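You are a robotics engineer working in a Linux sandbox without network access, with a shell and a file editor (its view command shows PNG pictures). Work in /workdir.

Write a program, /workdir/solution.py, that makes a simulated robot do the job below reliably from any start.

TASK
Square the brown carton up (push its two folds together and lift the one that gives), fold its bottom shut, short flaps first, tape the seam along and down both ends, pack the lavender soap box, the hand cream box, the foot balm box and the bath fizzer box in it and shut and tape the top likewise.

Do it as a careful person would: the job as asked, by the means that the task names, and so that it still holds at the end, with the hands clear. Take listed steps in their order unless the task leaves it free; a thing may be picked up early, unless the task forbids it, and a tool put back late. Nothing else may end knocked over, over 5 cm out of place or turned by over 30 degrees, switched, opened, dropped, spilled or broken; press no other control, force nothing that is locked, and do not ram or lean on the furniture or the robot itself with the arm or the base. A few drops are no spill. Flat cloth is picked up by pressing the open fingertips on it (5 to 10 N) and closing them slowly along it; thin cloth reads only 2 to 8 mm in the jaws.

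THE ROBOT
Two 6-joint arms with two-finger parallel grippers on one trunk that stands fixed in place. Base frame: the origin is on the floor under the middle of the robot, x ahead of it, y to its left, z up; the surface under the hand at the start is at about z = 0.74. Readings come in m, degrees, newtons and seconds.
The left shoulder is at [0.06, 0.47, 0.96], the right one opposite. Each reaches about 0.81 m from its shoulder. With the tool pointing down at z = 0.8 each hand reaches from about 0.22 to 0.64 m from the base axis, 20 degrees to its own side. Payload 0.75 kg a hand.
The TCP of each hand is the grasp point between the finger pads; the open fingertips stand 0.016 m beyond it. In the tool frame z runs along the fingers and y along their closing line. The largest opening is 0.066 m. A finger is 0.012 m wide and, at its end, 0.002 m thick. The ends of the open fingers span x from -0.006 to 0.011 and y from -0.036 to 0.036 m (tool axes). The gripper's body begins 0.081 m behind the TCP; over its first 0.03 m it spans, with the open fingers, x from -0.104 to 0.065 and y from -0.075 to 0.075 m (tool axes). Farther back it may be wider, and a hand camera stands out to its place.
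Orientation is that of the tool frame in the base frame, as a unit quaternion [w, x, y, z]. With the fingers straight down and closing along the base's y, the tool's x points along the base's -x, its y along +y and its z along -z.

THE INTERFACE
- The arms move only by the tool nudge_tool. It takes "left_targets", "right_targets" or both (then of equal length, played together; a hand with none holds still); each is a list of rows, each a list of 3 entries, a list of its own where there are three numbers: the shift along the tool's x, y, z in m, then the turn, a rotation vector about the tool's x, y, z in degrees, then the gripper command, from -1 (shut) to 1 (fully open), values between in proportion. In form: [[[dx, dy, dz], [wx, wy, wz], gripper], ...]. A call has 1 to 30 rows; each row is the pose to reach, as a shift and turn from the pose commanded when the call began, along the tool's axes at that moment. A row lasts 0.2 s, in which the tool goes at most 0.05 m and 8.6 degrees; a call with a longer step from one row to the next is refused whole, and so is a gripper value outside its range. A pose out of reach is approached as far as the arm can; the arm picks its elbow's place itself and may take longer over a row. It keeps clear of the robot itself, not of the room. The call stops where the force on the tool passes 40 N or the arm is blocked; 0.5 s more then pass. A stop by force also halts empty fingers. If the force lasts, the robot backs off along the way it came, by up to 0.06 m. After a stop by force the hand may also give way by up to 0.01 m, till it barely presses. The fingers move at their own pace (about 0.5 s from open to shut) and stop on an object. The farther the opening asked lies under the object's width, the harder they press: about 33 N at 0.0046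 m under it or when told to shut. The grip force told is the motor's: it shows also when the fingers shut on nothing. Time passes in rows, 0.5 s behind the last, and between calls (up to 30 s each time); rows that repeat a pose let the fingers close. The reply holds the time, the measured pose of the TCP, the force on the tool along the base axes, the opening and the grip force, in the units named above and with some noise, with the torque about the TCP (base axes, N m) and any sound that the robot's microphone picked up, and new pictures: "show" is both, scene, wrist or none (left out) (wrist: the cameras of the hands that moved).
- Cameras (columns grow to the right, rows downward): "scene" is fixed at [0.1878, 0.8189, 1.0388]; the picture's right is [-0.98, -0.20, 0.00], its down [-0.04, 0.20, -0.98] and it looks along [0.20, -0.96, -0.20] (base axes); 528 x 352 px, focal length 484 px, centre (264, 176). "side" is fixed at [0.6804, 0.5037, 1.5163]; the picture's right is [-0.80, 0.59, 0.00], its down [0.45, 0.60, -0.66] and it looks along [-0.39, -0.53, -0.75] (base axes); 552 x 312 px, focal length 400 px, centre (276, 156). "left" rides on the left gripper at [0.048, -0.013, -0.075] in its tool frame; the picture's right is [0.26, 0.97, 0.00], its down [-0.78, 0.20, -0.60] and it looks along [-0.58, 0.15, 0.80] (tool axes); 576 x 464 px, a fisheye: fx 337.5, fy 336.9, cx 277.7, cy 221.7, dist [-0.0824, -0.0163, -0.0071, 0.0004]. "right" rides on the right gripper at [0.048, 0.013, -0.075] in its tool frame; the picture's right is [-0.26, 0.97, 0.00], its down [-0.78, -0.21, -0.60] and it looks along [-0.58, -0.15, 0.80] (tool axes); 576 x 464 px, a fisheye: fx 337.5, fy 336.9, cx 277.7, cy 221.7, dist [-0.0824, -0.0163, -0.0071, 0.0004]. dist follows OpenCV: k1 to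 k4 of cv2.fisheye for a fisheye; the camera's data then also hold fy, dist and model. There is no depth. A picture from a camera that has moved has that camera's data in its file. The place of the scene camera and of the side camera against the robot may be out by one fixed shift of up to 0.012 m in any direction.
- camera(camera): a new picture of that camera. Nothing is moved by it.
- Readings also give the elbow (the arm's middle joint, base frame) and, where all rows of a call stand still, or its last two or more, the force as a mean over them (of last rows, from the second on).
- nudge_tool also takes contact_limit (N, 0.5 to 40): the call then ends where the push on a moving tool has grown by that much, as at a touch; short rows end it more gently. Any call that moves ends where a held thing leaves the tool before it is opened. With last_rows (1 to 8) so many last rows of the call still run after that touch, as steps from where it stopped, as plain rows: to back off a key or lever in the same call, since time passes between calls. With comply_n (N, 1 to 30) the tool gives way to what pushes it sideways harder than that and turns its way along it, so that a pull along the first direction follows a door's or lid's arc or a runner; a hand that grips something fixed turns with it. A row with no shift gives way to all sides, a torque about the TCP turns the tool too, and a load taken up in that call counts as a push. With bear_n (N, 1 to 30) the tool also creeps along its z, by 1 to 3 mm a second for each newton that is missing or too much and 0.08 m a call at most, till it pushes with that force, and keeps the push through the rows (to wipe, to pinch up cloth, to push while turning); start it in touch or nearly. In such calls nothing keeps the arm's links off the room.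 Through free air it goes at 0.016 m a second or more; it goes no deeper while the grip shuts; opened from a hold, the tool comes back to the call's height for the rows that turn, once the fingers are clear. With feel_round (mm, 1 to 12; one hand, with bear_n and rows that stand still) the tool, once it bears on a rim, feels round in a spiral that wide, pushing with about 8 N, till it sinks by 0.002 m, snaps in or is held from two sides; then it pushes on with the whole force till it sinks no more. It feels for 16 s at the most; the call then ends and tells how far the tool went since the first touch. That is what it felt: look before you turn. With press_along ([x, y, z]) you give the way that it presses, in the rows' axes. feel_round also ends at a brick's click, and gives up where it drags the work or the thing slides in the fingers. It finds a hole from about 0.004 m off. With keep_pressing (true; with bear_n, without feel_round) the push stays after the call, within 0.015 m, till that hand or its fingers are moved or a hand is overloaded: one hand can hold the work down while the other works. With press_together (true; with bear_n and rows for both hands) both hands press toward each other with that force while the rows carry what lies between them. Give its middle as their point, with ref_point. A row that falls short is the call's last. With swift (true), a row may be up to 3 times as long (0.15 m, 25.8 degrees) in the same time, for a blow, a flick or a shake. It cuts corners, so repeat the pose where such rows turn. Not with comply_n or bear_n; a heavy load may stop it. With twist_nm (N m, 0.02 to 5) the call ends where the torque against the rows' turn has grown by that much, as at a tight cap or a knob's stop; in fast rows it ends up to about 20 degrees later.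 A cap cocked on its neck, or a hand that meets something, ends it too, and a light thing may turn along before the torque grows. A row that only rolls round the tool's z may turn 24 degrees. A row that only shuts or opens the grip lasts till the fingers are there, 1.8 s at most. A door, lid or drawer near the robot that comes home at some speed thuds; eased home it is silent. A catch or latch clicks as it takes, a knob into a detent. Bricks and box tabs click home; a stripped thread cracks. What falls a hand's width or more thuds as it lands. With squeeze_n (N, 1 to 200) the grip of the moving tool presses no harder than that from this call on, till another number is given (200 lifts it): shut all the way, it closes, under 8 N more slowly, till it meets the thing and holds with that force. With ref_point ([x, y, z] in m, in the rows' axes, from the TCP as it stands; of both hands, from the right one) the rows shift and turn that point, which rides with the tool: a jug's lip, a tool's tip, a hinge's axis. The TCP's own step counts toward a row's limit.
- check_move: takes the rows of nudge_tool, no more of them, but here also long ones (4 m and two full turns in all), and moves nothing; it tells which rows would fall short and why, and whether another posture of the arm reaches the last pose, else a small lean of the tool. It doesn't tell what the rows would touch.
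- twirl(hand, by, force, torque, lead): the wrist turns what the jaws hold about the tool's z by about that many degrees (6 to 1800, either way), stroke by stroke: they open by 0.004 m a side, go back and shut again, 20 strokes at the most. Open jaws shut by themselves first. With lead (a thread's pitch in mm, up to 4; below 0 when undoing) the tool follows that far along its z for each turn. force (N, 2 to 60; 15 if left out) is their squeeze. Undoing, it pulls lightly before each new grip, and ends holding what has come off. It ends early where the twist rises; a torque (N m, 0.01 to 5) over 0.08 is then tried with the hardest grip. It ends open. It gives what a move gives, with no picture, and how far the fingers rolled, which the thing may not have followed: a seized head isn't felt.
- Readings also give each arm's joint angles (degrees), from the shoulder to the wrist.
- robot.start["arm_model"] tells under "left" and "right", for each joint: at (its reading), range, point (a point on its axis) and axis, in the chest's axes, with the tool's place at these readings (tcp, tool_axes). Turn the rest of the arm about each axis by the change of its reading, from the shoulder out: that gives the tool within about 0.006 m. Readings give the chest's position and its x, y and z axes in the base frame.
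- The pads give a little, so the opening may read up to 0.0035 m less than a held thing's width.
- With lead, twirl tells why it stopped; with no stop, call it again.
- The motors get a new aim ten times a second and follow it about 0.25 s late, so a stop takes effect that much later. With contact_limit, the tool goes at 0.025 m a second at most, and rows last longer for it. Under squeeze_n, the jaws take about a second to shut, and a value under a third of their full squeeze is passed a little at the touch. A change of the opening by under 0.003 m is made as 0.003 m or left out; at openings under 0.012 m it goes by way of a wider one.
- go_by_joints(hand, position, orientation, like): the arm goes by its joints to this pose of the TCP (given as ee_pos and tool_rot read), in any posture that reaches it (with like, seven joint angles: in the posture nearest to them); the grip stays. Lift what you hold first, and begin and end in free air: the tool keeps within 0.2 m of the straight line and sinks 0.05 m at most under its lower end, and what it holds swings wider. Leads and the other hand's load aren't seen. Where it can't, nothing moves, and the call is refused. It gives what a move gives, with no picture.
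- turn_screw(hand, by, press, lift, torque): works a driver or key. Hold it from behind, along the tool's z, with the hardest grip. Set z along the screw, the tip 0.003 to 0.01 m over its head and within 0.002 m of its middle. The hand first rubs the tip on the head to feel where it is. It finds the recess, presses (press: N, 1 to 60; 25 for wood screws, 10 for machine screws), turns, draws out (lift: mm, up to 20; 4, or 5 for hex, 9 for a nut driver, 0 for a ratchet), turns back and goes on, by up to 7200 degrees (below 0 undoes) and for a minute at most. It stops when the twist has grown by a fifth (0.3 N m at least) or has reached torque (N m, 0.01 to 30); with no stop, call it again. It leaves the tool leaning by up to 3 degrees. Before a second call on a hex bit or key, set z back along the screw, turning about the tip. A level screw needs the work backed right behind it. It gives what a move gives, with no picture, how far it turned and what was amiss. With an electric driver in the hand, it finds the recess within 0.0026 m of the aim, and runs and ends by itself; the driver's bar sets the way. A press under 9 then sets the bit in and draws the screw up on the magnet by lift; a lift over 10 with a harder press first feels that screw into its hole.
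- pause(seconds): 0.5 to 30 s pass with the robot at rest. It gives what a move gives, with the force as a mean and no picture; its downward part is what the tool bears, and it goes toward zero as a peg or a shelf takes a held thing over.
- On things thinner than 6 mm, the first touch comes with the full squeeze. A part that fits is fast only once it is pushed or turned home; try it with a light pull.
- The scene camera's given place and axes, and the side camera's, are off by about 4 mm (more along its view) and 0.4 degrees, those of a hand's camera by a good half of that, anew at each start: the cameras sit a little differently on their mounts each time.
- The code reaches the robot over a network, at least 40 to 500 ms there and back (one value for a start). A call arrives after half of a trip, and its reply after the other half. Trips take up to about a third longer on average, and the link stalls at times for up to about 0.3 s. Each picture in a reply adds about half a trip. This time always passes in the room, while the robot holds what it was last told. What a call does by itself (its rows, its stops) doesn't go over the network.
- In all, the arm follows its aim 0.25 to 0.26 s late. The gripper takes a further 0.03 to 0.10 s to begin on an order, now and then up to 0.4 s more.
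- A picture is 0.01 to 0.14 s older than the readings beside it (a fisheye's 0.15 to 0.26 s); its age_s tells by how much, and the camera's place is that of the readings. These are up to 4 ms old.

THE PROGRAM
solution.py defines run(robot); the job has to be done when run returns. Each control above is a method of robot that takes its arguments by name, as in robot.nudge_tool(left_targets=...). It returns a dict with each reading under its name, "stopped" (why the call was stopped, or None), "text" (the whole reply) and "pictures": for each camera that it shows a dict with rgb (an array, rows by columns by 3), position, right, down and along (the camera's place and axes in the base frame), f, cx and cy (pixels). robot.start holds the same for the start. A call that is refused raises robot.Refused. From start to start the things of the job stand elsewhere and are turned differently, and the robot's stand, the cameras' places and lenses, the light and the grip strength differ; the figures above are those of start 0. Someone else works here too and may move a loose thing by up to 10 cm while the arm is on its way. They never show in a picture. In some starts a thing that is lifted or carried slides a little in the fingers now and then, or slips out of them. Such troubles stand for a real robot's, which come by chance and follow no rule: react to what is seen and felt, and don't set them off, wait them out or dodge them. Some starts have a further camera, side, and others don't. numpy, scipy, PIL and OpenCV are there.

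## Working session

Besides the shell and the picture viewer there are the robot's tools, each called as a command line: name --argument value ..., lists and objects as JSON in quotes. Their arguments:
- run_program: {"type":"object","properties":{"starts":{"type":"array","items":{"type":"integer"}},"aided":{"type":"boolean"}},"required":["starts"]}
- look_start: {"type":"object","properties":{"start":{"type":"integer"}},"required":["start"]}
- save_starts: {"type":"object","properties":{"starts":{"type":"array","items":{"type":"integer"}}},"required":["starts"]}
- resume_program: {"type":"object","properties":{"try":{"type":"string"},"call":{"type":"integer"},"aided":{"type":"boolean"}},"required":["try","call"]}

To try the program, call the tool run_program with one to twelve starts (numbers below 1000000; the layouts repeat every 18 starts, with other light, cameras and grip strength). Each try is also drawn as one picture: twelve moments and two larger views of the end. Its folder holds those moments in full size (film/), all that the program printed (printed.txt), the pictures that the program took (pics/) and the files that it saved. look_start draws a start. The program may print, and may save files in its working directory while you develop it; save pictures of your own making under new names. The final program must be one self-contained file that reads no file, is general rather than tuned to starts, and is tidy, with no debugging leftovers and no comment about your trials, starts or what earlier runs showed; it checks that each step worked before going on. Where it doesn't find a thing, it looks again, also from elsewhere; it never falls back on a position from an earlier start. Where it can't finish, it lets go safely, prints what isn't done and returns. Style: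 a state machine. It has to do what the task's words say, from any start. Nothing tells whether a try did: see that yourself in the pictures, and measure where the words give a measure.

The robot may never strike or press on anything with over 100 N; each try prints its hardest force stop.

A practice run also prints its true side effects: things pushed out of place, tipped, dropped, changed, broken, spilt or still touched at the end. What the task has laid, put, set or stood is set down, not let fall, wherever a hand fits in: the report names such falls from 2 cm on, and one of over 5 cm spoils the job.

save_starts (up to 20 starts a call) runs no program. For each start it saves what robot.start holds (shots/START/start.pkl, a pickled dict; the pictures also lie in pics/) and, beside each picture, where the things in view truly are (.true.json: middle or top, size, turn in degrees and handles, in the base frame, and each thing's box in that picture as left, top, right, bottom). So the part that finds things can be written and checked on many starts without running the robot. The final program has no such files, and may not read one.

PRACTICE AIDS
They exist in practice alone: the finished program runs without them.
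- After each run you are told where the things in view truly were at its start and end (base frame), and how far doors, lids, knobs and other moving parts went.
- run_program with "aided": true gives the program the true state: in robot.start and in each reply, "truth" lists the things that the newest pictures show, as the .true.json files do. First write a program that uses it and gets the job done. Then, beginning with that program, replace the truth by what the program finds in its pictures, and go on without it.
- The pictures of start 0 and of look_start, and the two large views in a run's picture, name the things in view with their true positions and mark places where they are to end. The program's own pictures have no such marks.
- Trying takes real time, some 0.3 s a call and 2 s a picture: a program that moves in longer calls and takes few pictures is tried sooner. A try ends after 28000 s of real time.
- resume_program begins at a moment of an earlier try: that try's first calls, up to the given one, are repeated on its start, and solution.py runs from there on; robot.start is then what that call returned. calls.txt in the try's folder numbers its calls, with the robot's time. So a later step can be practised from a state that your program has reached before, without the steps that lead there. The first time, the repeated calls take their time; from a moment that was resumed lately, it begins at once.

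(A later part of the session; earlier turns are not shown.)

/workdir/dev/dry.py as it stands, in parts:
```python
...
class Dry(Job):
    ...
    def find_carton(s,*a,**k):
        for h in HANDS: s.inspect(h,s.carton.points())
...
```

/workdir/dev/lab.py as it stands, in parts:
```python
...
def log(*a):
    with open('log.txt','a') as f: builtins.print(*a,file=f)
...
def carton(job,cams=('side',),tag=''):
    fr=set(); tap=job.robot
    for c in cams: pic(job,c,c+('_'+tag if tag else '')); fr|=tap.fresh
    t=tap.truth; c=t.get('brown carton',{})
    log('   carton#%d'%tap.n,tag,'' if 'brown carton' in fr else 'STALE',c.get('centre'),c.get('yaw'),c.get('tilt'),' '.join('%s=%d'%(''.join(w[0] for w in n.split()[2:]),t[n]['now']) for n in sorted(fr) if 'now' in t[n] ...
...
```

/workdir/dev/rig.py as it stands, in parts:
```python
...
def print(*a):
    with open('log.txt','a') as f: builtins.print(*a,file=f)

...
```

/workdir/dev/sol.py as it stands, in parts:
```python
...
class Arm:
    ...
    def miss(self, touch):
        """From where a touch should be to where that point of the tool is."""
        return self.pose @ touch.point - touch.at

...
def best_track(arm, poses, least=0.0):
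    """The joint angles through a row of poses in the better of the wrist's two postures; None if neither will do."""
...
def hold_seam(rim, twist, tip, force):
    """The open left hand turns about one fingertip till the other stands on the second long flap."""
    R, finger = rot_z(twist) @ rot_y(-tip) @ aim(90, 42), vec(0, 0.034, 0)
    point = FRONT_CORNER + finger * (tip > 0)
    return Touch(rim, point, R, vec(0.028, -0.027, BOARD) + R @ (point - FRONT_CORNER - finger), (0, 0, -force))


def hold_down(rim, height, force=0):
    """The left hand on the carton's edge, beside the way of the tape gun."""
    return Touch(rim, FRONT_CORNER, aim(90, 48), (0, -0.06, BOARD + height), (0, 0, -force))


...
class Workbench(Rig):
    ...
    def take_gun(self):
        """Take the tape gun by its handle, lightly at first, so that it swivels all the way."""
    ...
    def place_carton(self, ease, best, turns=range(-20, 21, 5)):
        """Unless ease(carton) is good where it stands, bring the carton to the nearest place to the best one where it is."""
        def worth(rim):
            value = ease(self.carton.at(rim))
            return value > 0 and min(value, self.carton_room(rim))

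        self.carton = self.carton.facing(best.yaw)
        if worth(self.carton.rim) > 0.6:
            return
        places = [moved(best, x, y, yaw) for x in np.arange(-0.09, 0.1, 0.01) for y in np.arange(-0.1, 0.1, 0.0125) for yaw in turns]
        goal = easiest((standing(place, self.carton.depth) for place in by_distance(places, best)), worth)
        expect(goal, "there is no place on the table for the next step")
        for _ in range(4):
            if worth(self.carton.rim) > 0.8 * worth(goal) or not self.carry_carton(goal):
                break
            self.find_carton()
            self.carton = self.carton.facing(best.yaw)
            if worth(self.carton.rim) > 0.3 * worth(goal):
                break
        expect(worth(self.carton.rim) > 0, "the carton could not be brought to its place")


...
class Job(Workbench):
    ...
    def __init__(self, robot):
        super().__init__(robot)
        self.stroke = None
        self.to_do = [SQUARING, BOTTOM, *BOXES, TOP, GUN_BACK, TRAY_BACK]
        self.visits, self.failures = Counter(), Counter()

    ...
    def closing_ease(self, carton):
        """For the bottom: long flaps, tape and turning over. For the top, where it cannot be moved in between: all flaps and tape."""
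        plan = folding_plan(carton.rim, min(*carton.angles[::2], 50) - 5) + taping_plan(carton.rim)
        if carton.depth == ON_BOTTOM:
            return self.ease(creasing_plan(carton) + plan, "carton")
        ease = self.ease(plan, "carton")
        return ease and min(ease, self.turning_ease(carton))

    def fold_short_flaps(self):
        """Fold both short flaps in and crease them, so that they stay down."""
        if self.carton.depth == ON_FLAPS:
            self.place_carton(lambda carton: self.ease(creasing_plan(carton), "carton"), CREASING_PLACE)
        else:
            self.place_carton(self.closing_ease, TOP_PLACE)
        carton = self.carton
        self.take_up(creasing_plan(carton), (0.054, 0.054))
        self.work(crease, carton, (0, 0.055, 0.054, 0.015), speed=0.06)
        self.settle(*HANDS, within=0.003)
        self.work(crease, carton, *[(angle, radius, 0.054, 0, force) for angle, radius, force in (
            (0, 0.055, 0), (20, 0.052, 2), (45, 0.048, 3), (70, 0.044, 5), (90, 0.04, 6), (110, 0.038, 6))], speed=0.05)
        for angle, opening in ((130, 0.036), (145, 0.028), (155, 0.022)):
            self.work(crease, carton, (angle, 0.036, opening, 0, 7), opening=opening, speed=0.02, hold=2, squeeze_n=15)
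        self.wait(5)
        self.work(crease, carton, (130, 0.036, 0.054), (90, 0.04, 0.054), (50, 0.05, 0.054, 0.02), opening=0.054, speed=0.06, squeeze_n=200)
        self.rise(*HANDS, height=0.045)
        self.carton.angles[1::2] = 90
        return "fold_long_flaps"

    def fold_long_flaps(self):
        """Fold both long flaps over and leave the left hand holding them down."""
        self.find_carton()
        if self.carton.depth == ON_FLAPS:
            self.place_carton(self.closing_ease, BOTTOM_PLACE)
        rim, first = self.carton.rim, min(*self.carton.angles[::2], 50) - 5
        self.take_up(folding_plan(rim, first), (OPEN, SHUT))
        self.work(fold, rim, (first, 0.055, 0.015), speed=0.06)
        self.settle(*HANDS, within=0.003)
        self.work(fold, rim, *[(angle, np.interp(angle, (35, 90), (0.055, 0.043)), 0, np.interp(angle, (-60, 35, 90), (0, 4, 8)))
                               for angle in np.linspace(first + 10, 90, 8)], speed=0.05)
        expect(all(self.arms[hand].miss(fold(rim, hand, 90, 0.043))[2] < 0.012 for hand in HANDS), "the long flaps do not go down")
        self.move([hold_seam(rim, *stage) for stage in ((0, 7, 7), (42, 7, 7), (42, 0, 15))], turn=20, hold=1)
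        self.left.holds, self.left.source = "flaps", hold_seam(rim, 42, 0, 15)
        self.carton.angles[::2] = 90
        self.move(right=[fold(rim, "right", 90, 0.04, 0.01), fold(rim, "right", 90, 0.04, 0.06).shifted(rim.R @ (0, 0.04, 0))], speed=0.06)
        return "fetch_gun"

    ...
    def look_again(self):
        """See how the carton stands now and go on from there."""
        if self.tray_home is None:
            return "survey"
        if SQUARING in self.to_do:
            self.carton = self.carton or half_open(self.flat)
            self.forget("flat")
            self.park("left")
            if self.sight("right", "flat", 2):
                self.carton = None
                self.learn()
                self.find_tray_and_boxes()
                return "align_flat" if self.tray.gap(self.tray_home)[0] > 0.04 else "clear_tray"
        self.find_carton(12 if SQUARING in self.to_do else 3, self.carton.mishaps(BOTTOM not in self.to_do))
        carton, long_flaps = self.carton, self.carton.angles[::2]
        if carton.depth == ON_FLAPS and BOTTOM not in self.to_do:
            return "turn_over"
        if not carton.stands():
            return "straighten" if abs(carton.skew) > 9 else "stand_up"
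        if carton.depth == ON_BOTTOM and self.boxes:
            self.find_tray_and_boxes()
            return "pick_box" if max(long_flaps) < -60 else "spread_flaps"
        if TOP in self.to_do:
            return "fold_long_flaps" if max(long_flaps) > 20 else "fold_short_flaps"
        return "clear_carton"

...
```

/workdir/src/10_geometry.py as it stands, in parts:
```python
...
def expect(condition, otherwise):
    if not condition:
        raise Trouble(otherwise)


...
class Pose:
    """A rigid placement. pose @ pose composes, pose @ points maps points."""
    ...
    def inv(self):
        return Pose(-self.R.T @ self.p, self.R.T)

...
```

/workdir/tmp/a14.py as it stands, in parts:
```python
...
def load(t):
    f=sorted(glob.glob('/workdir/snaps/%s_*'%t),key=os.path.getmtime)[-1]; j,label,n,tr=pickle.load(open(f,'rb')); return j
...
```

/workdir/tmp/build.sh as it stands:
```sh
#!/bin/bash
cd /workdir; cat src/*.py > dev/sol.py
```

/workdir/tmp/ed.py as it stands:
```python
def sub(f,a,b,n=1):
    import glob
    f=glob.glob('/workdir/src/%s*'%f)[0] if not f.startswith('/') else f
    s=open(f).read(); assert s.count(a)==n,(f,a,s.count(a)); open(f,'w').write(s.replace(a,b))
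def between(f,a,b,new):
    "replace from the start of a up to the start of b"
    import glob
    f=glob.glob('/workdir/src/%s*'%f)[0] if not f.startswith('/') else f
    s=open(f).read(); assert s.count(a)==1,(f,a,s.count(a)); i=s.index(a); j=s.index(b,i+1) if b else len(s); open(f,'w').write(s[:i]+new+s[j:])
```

View /tmp/m.png

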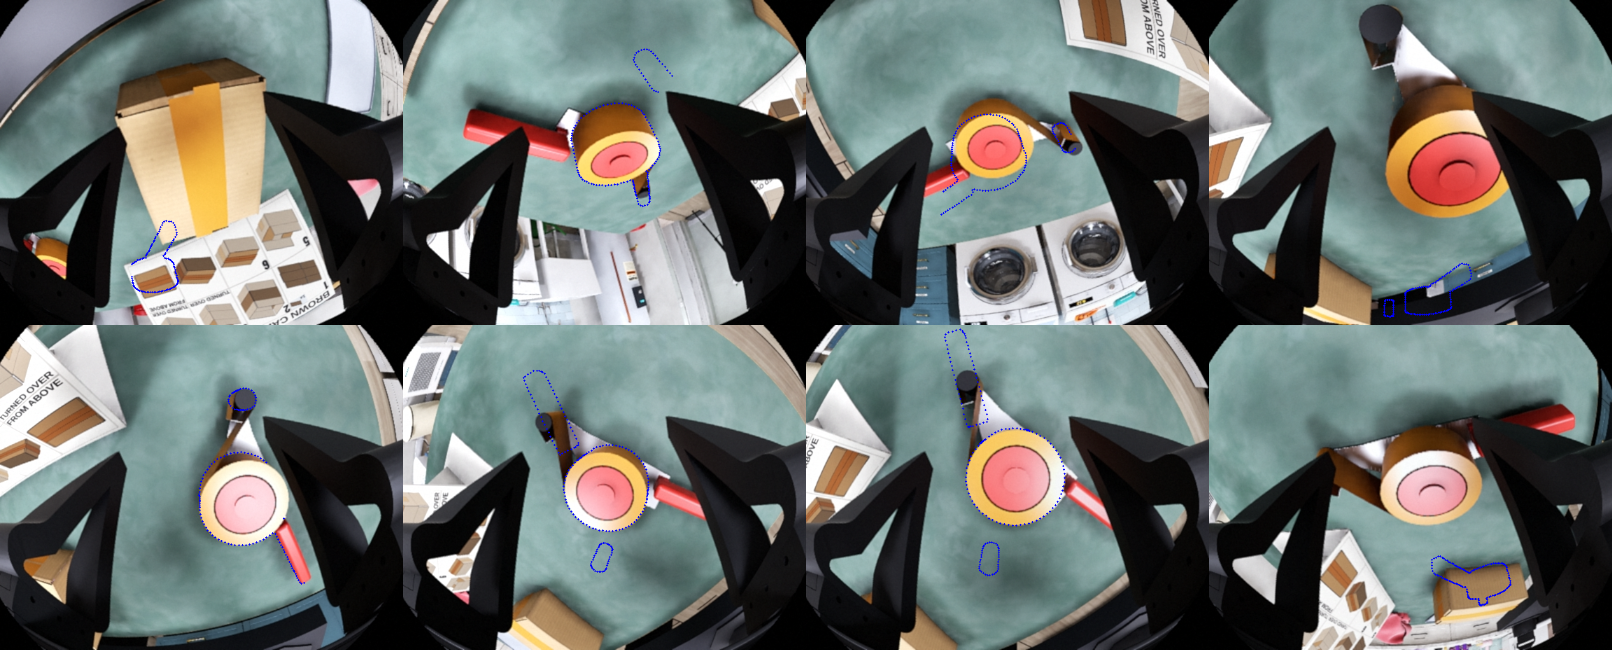

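```bash
cd /workdir/tmp && python3 - <<'E'
from ed import *
sub('80','min(*carton.angles[::2], 50) - 5','min(*carton.angles[::2], 0) - 5')
sub('80','min(*self.carton.angles[::2], 50) - 5','min(*self.carton.angles[::2], 0) - 5')
sub('80','''        self.left.holds, self.left.source = "flaps", hold_seam(rim, 42, 0, 15)
''','''        self.left.holds, self.left.source = "flaps", hold_seam(rim, 42, 0, 15)
        expect(self.left.miss(self.left.source)[2] > -0.016, "the left hand is not on the flaps")
''')
sub('80','''        self.find_carton()
        self.take_gun()
''','''        self.find_carton()
        rim = self.carton.rim
        expect(np.abs(rim.inv() @ self.left.source.at - hold_seam(Pose(), 42, 0, 0).at).max() < 0.025, "the carton has shifted")
        expect(best_track(self.left, [hold_down(rim, 0.06), hold_down(rim, 0)], -0.9), "the carton stands too far from the left hand")
        self.take_gun()
''')
sub('80','''        self.carton.angles[1::2] = 90
''','''        self.carton.angles[1::2], self.creased = 90, carton.depth
''')
sub('80','''        self.stroke = None
        self.to_do''','''        self.stroke = self.creased = None
        self.to_do''')
sub('80','''"fold_long_flaps" if max(long_flaps) > 20 else''','''"fold_long_flaps" if self.creased == carton.depth else''')
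E
grep -n "^class Touch" -A22 ../src/10_geometry.py; grep -n "^def moved" -A4 ../src/10_geometry.py; grep -n "^def aim" -A6 ../src/10_geometry.py; cat > a37.py <<'E'
import sys,glob,re,pickle; sys.path.insert(0,'/workdir/tmp')
from a14 import *
for d in sorted(glob.glob('/workdir/runs/09[6-9]_start*')):
    L=open(d+'/log.txt').read(); out=[]
    for m in re.findall(r'SNAP tape call (\d+) t ([\d.]+)',L)[:4]:
        j=load(m[1]); rim=j.carton.rim
        out.append('z%.0f s%.0f r%d'%(1e3*j.left.miss(j.left.source)[2],1e3*np.abs(rim.inv() @ j.left.source.at - hold_seam(Pose(), 42, 0, 0).at).max(),bool(best_track(j.left, [hold_down(rim, 0.06), hold_down(rim, 0)], -0.9))))
    print(d[-11:],' | '.join(out))
E
cd ..; bash tmp/build.sh; python3 tmp/a37.py
```

```text
99:class Touch(Pose):
100-    """The tool pose that brings a point of the tool to a place in a frame, where it is to push with a force."""
101-
102-    def __init__(self, frame, point, R, at, force=(0, 0, 0)):
103-        pose = frame @ placed(point, R, at)
104-        super().__init__(pose.p, pose.R)
105-        self.point, self.at, self.force = np.array(point, float), frame @ at, frame.R @ force
106-
107-    def amended(self, shift=0.0, press=0.0):
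108-        return Touch(Pose(), self.point, self.R, self.at + shift, self.force - (0, 0, press))
109-
110-
111-def on_table(x, y, yaw):
112-    return Pose((x, y, TABLE), rot_z(yaw))
113-
114-
115-def moved(place, x, y, yaw):
116-    """A place shifted over the table and turned about itself."""
117-    return Pose(place.p + (x, y, 0), rot_z(yaw) @ place.R)
118-
119-
120-def bearing(v):
121-    return np.degrees(np.arctan2(v[1], v[0]))
115:def moved(place, x, y, yaw):
116-    """A place shifted over the table and turned about itself."""
117-    return Pose(place.p + (x, y, 0), rot_z(yaw) @ place.R)
118-
119-
124:def aim(heading, tilt=0.0, roll=0.0):
125-    """Tool axes: fingers tilted from straight down toward a heading, then rolled about themselves."""
126-    return rot_z(heading) @ rot_y(-tilt) @ np.diag([-1.0, 1, -1]) @ rot_z(roll)
127-
128-
129-def placed(point, R, at):
130-    """The tool pose that brings a point of the tool to a place."""
096_start17 z1 s0 r1 | z-1 s4 r1 | z-1 s3 r1
096_start18 
096_start22 z-1 s5 r1 | z-3 s6 r1
096_start30 z-2 s11 r1 | z-3 s3 r1 | z-3 s3 r1
097_start18 z-2 s3 r1
098_start21 z-0 s4 r0 | z-3 s0 r1
098_start26 z-2 s3 r1 | z-5 s6 r1
098_start28 
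098_start29 z-3 s3 r1 | z1 s1 r1
098_start31 z-1 s6 r1 | z-2 s5 r1
098_start34 z-2 s5 r1 | z-4 s7 r1
099_start28 z-3 s4 r1 | z-5 s1 r1
099_start32 z-0 s4 r0 | z-1 s7 r1 | z-2 s5 r1
099_start33 z-0 s7 r1 | z-2 s1 r1
099_start35 z-1 s4 r1 | z-3 s4 r1
099_start38 z-2 s17 r1 | z-3 s4 r1
099_start41 z-55 s85 r1 | z-43 s61 r1
```

```bash
cd /workdir; wc -l src/*.py; ls runs | tail -20
```

```text
   186 src/10_geometry.py
   266 src/20_motion.py
   169 src/25_space.py
   210 src/30_camera.py
    99 src/40_flat.py
    42 src/45_table.py
    93 src/50_views.py
   123 src/60_carton.py
   181 src/61_touches.py
   117 src/62_boxes.py
   294 src/65_gun.py
   371 src/70_bench.py
   535 src/80_job.py
  2686 total
093_start24
094_start24
095_start24
096_start17
096_start18
096_start22
096_start30
097_start18
098_start21
098_start26
098_start28
098_start29
098_start31
098_start34
099_start28
099_start32
099_start33
099_start35
099_start38
099_start41
```

```bash
cd /workdir; cat src/65_gun.py
```

```text
# ------------------------------------------------------------ the tape gun
# Its frame lies on the table under its middle, x from the handle to the roller. It is taken by the handle from above;
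# when lifted it swivels in the fingers till the handle's end meets the hand. Upright, its weight twists it a little.

ROLLER, ROLLER_RADIUS = vec(0.1415, -0.0505, 0.029), 0.012
GUN_WEIGHT, GUN_MIDDLE, GUN_HANDLE, HANDLE_WIDTH = 4.5, vec(0.02, 0, 0.029), vec(-0.05, -0.018, 0.029), 0.022
GUN_PARTS = [((-0.154, -0.03, 0.01), (-0.03, -0.007, 0.048)), ((-0.02, -0.047, 0), (0.09, 0.063, 0.058)),
             ((0.09, -0.063, 0), (0.154, -0.025, 0.058))]
SEAM, WALL_END = BOARD + ROLLER_RADIUS, -0.037
TOP_LEAN, EDGE_LEAN, WALL_LEAN, WALL_BANK, SWIVEL_SQUEEZE = 1, 82, 90, 15, 19


def gun_grasp(height):
    """The tool's pose in the gun's frame, with the fingertips so high over the table."""
    return placed(FINGERTIP, aim(0), (-0.046, -0.018, height))


def gun_hold(height):
    """The tool's pose in the frame of the gun once that has swivelled."""
    pivot = vec(0.003, 0, 0.008)
    return gun_grasp(height) @ Pose(pivot, rot_y(-32 - 600 * height)) @ Pose(-pivot)


def drum(x, y, radius, low, high):
    return np.array([(x + radius * c, y + radius * s, z) for c, s in map(cos_sin, range(0, 360, 15)) for z in (low, high)])


GUN_GRASP, GUN_HOLD = gun_grasp(0.014), gun_hold(0.012)
GUN_LOAD = GUN_HOLD.inv() @ np.vstack([block_points(*part, 0.03) for part in GUN_PARTS])
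GUN_SHAPE = [np.array([(x, -0.018 + sy * y, 0.0295 + sz * z) for x in (-0.1535, -0.033)
                       for y, z in ((0.011, 0.0125), (0.007, 0.0165)) for sy in (-1, 1) for sz in (-1, 1)]),
             drum(0.035, 0.008, 0.054, 0.005, 0.055), drum(0.14, -0.052, ROLLER_RADIUS, 0.005, 0.053)]


def fit_gun(views, guess):
    """The gun's place on the table near a guess, and the share of its outline that fits."""
    x, share, count = fit_outline(views, is_not_mat, lambda x: [moved(guess, *x) @ part for part in GUN_SHAPE], vec(0.02, 0.02, 8))
    return moved(guess, *x), share * (count > 50)


def spot_gun(view):
    """The gun's place, found by its red handle, and the share of its outline that fits."""
    grid, handle = plan_grid(on_table(0.42, -0.52, 0), 0.32, 0.004, 0.035), GUN_SHAPE[0].mean(0) * (1, 1, 0)
    place = match_plan(view.sample(view.evidence(is_red), grid), grid, [GUN_SHAPE[0] - handle], range(0, 180, 4))[0]
    return max((fit_gun([view], place @ Pose(R=rot_z(turn)) @ Pose(-handle)) for turn in (0, 180)), key=lambda fit: fit[1])


def measure_hold(view, tool):
    """How the gun sits in the hand, from the rim of its roll, which shows between the fingers; None if it does not."""
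    tape = view.evidence(is_tape)
    band = np.array([[(-0.015, y, 0.055 + z) for y in np.linspace(-0.029, -0.017, 9)] for z in np.linspace(-0.002, 0.002, 8)])

    def contrast(hold):
        values = view.sample(tape, tool @ hold.inv() @ band)
        return values[:4].mean() - values[4:].mean()

    hold = max(map(gun_hold, np.arange(0.001, 0.022, 0.0004)), key=contrast)
    return hold if contrast(hold) > 0.5 else None


def gun_hand(rim, x, y, z, lean, bank=0, hold=GUN_HOLD):
    """The tool pose that sets the roller at x, y, z in the rim's frame, the gun leaning forward and banked by so much.

    It is set a little askew, so that pushing on it does not swivel it back in the fingers."""
    upright, skew = np.array([[1.0, 0, 0], [0, 0, 1], [0, -1, 0]]), 1 + 1.7 * max(cos_sin(lean)[1], 0)
    return rim @ placed(ROLLER, rot_x(bank) @ upright @ rot_z(90 + lean) @ rot_y(skew), (x, y, z)) @ hold


def allowed_lean(rim, x, y, z, lean, bank=0):
    """As much of a lean as keeps the hand off the robot's stand."""
    while lean > 50 and STAND.distance(gun_hand(rim, x, y, z, lean, bank) @ HAND_BODY) < 0.015:
        lean -= 1
    return lean


class Stroke:
    """Leads the gun's roller along the seam through stations (x, y, z, lean, push along x, push along z)."""

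    def __init__(self, rig, rim, hold, station):
        self.rig, self.arm, self.rim, self.hold = rig, rig.right, rim, hold
        self.station, self.aim = np.array(station, float), np.r_[station, 0, 0]
        self.side, self.droop, self.bank, self.extra = 0.0, 0.0, 0.0, np.zeros(3)
        self.weak = np.interp(self.arm.reply["right_gripper_force"], (22, 30), (1, 0))
        self.q = self.arm.solve(gun_hand(rim, *station[:4]), self.arm.q)
        self.width, self.joined, rig.heard = self.arm.width, False, ""

    def seat(self, droop):
        """The tool's pose in the gun's frame, and the roller in the tool's, where the gun has drooped by so many degrees."""
        hold = self.hold @ Pose(R=rot_z(-droop))
        return hold, hold.inv() @ ROLLER

    def posture(self, aim):
        """Joint angles that put the roller in place and, near a straight wrist, give up a little of the gun's bearing."""
        hold, roller = self.seat(aim[6])
        wanted, last = gun_hand(self.rim, *aim[:4], aim[7], hold), self.q

        def misfit(q):
            tool = self.arm.place(q)
            return np.r_[(tool @ roller - wanted @ roller) / 0.0003, to_rotvec(wanted.R.T @ tool.R) / 3,
                         (q - last) / vec(30, 30, 30, 2.5, 30, 30)]

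        self.q = least_squares(misfit, last).x
        return self.loaded(aim)

    def loaded(self, aim):
        """The present posture, overdriven for the gun's weight and push."""
        hold, roller = self.seat(aim[6])
        push = self.rim.R @ (vec(aim[4], 0, aim[5]) + self.extra)
        return self.q + self.arm.give(self.q, vec(0, 0, GUN_WEIGHT), hold.inv() @ GUN_MIDDLE) + self.arm.give(self.q, push, roller)

    def take_aim(self, station):
        """Make a station the present one. Returns the aim before it."""
        last, self.station = self.aim, np.array(station, float)
        self.aim = np.r_[self.station + (0, self.side, 0, 0, 0, 0), self.droop, self.bank]
        self.aim[3] = allowed_lean(self.rim, *self.aim[:4], self.bank)
        return last

    def follow(self, track):
        before = len(self.rig.heard)
        stopped = self.rig.play({"right": [(q, SHUT) for q in track + track[-1:]]})
        for sound in re.findall("rip|snap", self.rig.heard[before:]):
            self.joined = sound == "rip"
        expect(not stopped, f"the tape gun was stopped: {stopped}")
        expect(self.arm.has_grip(), "the tape gun has slipped out of the fingers")
        self.width = min(self.width, self.arm.width)

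    def run(self, *stations, speed=0.02):
        """Go through stations in one move."""
        track = []
        for station in stations:
            last = self.take_aim(station)
            step = np.abs(self.aim - last)
            count = max(np.linalg.norm(step[:3]) / speed / ROW_TIME, step[3] / 12 / ROW_TIME, step[4:].max() / 2, 1)
            track += [self.posture(aim) for aim in np.linspace(last, self.aim, 1 + int(np.ceil(count)))[1:]]
        self.follow(track)

    def lean_over(self, station):
        """Lean the gun far forward. The wrist passes through straight, so it goes by its joints; the arm keeps the roller in place."""
        last, track = self.take_aim(station), []
        hold, roller = self.seat(self.droop)
        goal = self.arm.solve(gun_hand(self.rim, *self.aim[:4], self.bank, hold), np.r_[self.q[:3], 70, -60, 60])
        expect(goal is not None, "the near end of the seam is out of reach")
        for aim, q in zip(np.linspace(last, self.aim, 40)[1:], np.linspace(self.q, goal, 40)[1:]):
            fit = least_squares(lambda x: self.arm.place(np.r_[x, q[3:]]) @ roller - self.rim @ aim[:3], self.q[:3], gtol=1e-12)
            self.q = np.r_[fit.x, q[3:]]
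            track.append(self.loaded(aim))
        self.follow(track)

    def error(self):
        """From where the roller would be in an unyielding grip to where it is aimed, in the rim's frame."""
        return self.aim[:3] - self.rim.inv() @ (self.arm.pose @ self.seat(self.aim[6])[1])

    def twist(self):
        """How far the handle forces the jaws apart, which it does from about 2 N across the gun."""
        return self.arm.width - self.width

    def trail(self):
        """With the gun upright in free air: how far the roller trails by the twist that has stayed."""
        return np.interp(self.twist(), (0.0001, 0.0003, 0.001), (0.007 * self.weak, 0.012, 0.018))

    def hears(self, sound):
        """Whether there was this sound since it was last asked for. Tape rips as it is laid, and snaps where it is cut."""
        heard, self.rig.heard = sound in self.rig.heard, self.rig.heard.replace(sound, "")
        return heard

    def correct(self, within=0.004):
        """Push against whatever holds the roller off its aim, along the axes on which it does not press."""
        free = vec(abs(self.station[4]) < 3, 1, self.station[5] == 0)
        self.extra *= free
        for _ in range(4):
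            error = self.error() * free
            if np.abs(error).max() < within:
                return
            stiffness = self.rim.R.T @ self.arm.stiffness(self.seat(self.aim[6])[1]) @ self.rim.R
            self.extra = np.clip(self.extra + 0.7 * (stiffness @ error) * free, -10, 10)
            self.run(self.station)

    def press(self, *stations):
        """Go through stations till tape comes off the roll. Returns whether it did."""
        self.hears("rip")
        for station in stations:
            self.run(station)
            self.correct()
            if self.hears("rip"):
                return True
        return False

    def lay(self, part, *stations):
        """Like press, but if no tape comes, go back and try a little to either side."""
        back, middle = self.station, self.side
        for side in (0, -0.009, 0.009):
            if side:
                self.side = middle + side
                self.run(back)
            if self.press(*stations):
                return
        raise Trouble(f"no tape comes off the roll on {part}")

    def expect_whole(self, part):
        expect(not self.hears("snap"), f"the tape has broken on {part}")

    def climb(self, y):
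        """Up the far wall, leaning more and more, so that the gun's weight helps to press the roller on."""
        for side in (0, -0.009, 0.009):
            self.side = side
            self.run((-0.13, y, -0.034, 12, 0, 0))
            self.correct()
            self.hears("rip")
            for x, z, lean in ((-0.104, -0.034, 12), (-0.101, -0.023, 15), (-0.099, -0.013, 20), (-0.097, -0.004, 26)):
                self.run((x, y, z + 0.003 * self.weak, lean, 5, 0))
                self.correct(0.005)
            if self.hears("rip"):
                self.hears("snap")
                self.run((-0.092, y, 0.009, 22, 5, 0), (-0.096, y - 0.003, 0.024, 6, 3, 0))
                return
            self.run((-0.13, y, 0, 26, 0, 0))
        raise Trouble("no tape comes off the roll on the far end")

    def roll(self, y, *xs):
        """Along the top, bearing on it at the height where it is felt to be."""
        for x in xs:
            height = np.clip(self.aim[2] - self.error()[2], SEAM - 0.008, SEAM + 0.012)
            self.lay("the seam", (x, y, height, TOP_LEAN, 1, -7))
            expect(self.twist() < 0.002, "the roller has caught on something")

    def feel_top(self):
        """Set the roller down lightly, and from now on take heights from where it comes to rest."""
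        x, y, _, lean = self.station[:4]
        self.run((x, y, SEAM, lean, 0, -5))
        self.rim = self.rim.shifted(0, 0, np.clip(-self.error()[2], -0.012, 0.012))

    def feel_edge(self, y, skew):
        """Roll on till the roller drops over the near edge, and from now on take places from that edge and its wall."""
        for x in np.arange(0.104, 0.15, 0.007):
            self.run((x, y, SEAM - 0.004, EDGE_LEAN, 0, -3))
            if x > 0.11 and self.error()[2] > 0.003:
                edge = vec(BODY[0], 0, 0)
                shift = np.clip(x - self.error()[0] - 0.117, -0.004, 0.025)
                self.rim = self.rim @ Pose(edge + (shift, 0, 0), rot_z(-skew)) @ Pose(-edge)
                self.aim[0] -= shift
                return
        raise Trouble("the roller does not come to the near edge")

    def descend(self, y):
        """Down the near wall. The gun droops as it is pressed on, so that is done bit by bit while the wrist makes up for it."""
        top = -0.008 + 0.007 * self.weak
        self.run((0.124, y, self.station[2], EDGE_LEAN, 0, 0))
        self.bank = WALL_BANK
        for x, side in ((0.113, 0), (0.109, 0.009), (0.105, -0.009), (0.1, 0)):
            self.side, rips = side, []
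            self.run((0.122, y, top, WALL_LEAN, 0, 0))
            self.correct()
            self.hears("rip")
            for off, z, push in ((0.004, 0, -2.5), (0.001, -0.006, -4), (0, -0.016, -5), (0, WALL_END + 0.008, -5)):
                self.run((x + off, y, top + z, WALL_LEAN, push, 0))
                expect(self.error()[0] < 0.016, "the roller is not on the near wall")
                self.droop = np.interp(self.twist(), (0.0002, 0.0006, 0.005), (0, 5, 19))
                if self.hears("snap"):
                    break
                rips.append(self.hears("rip"))
            if any(rips[0 if self.droop > 5 else 2:]):
                return
            self.run((0.124, y, self.station[2], WALL_LEAN, 0, 0))
        raise Trouble("no tape comes off the roll on the near end")

    def cut(self):
        """Tip the gun back till its blade has cut the tape."""
        (x, y, z), self.bank = self.station[:3], 0
        for push in (-3, -6):
            for k, lean in enumerate((60, 45, 35, 25, 18)):
                if not self.joined:
                    return
                self.run((x + 0.002 * k + 0.001, y, z, lean, push, 0))
                self.correct(0.006)
        expect(not self.joined, "the blade does not cut the tape")

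    def leave(self):
        """Take the roller off the wall that it is on, and up."""
        x, y, z, lean = self.station[:4]
        x = np.copysign(0.13, x) if z < 0 else x
        self.extra[:] = 0
        self.run((x, y, self.aim[2] + 0.006, lean, 0, 0))
        self.run((x, y, 0.04, max(lean, 40) if x > 0.1 else lean, 0, 0), speed=0.06)


def taping_plan(rim):
    """The stroke in two runs, since the wrist passes through straight as the gun leans forward."""
    upright = [(-0.15, 0, -0.02, 9), (-0.1, 0, -0.034, 11)] + [(x, 0, SEAM, TOP_LEAN) for x in (-0.09, 0, 0.09)]
    leaning = [(x, -0.01, z, allowed_lean(rim, x, -0.01, z, lean, bank), bank)
               for x, z, lean, bank in ((0.094, SEAM, EDGE_LEAN, 0), (0.11, WALL_END, WALL_LEAN, WALL_BANK))]
    return [("right", np.vstack([hand_points(HANDLE_WIDTH), GUN_LOAD]), [gun_hand(rim, *station) for station in run])
            for run in (upright, leaning)]
```

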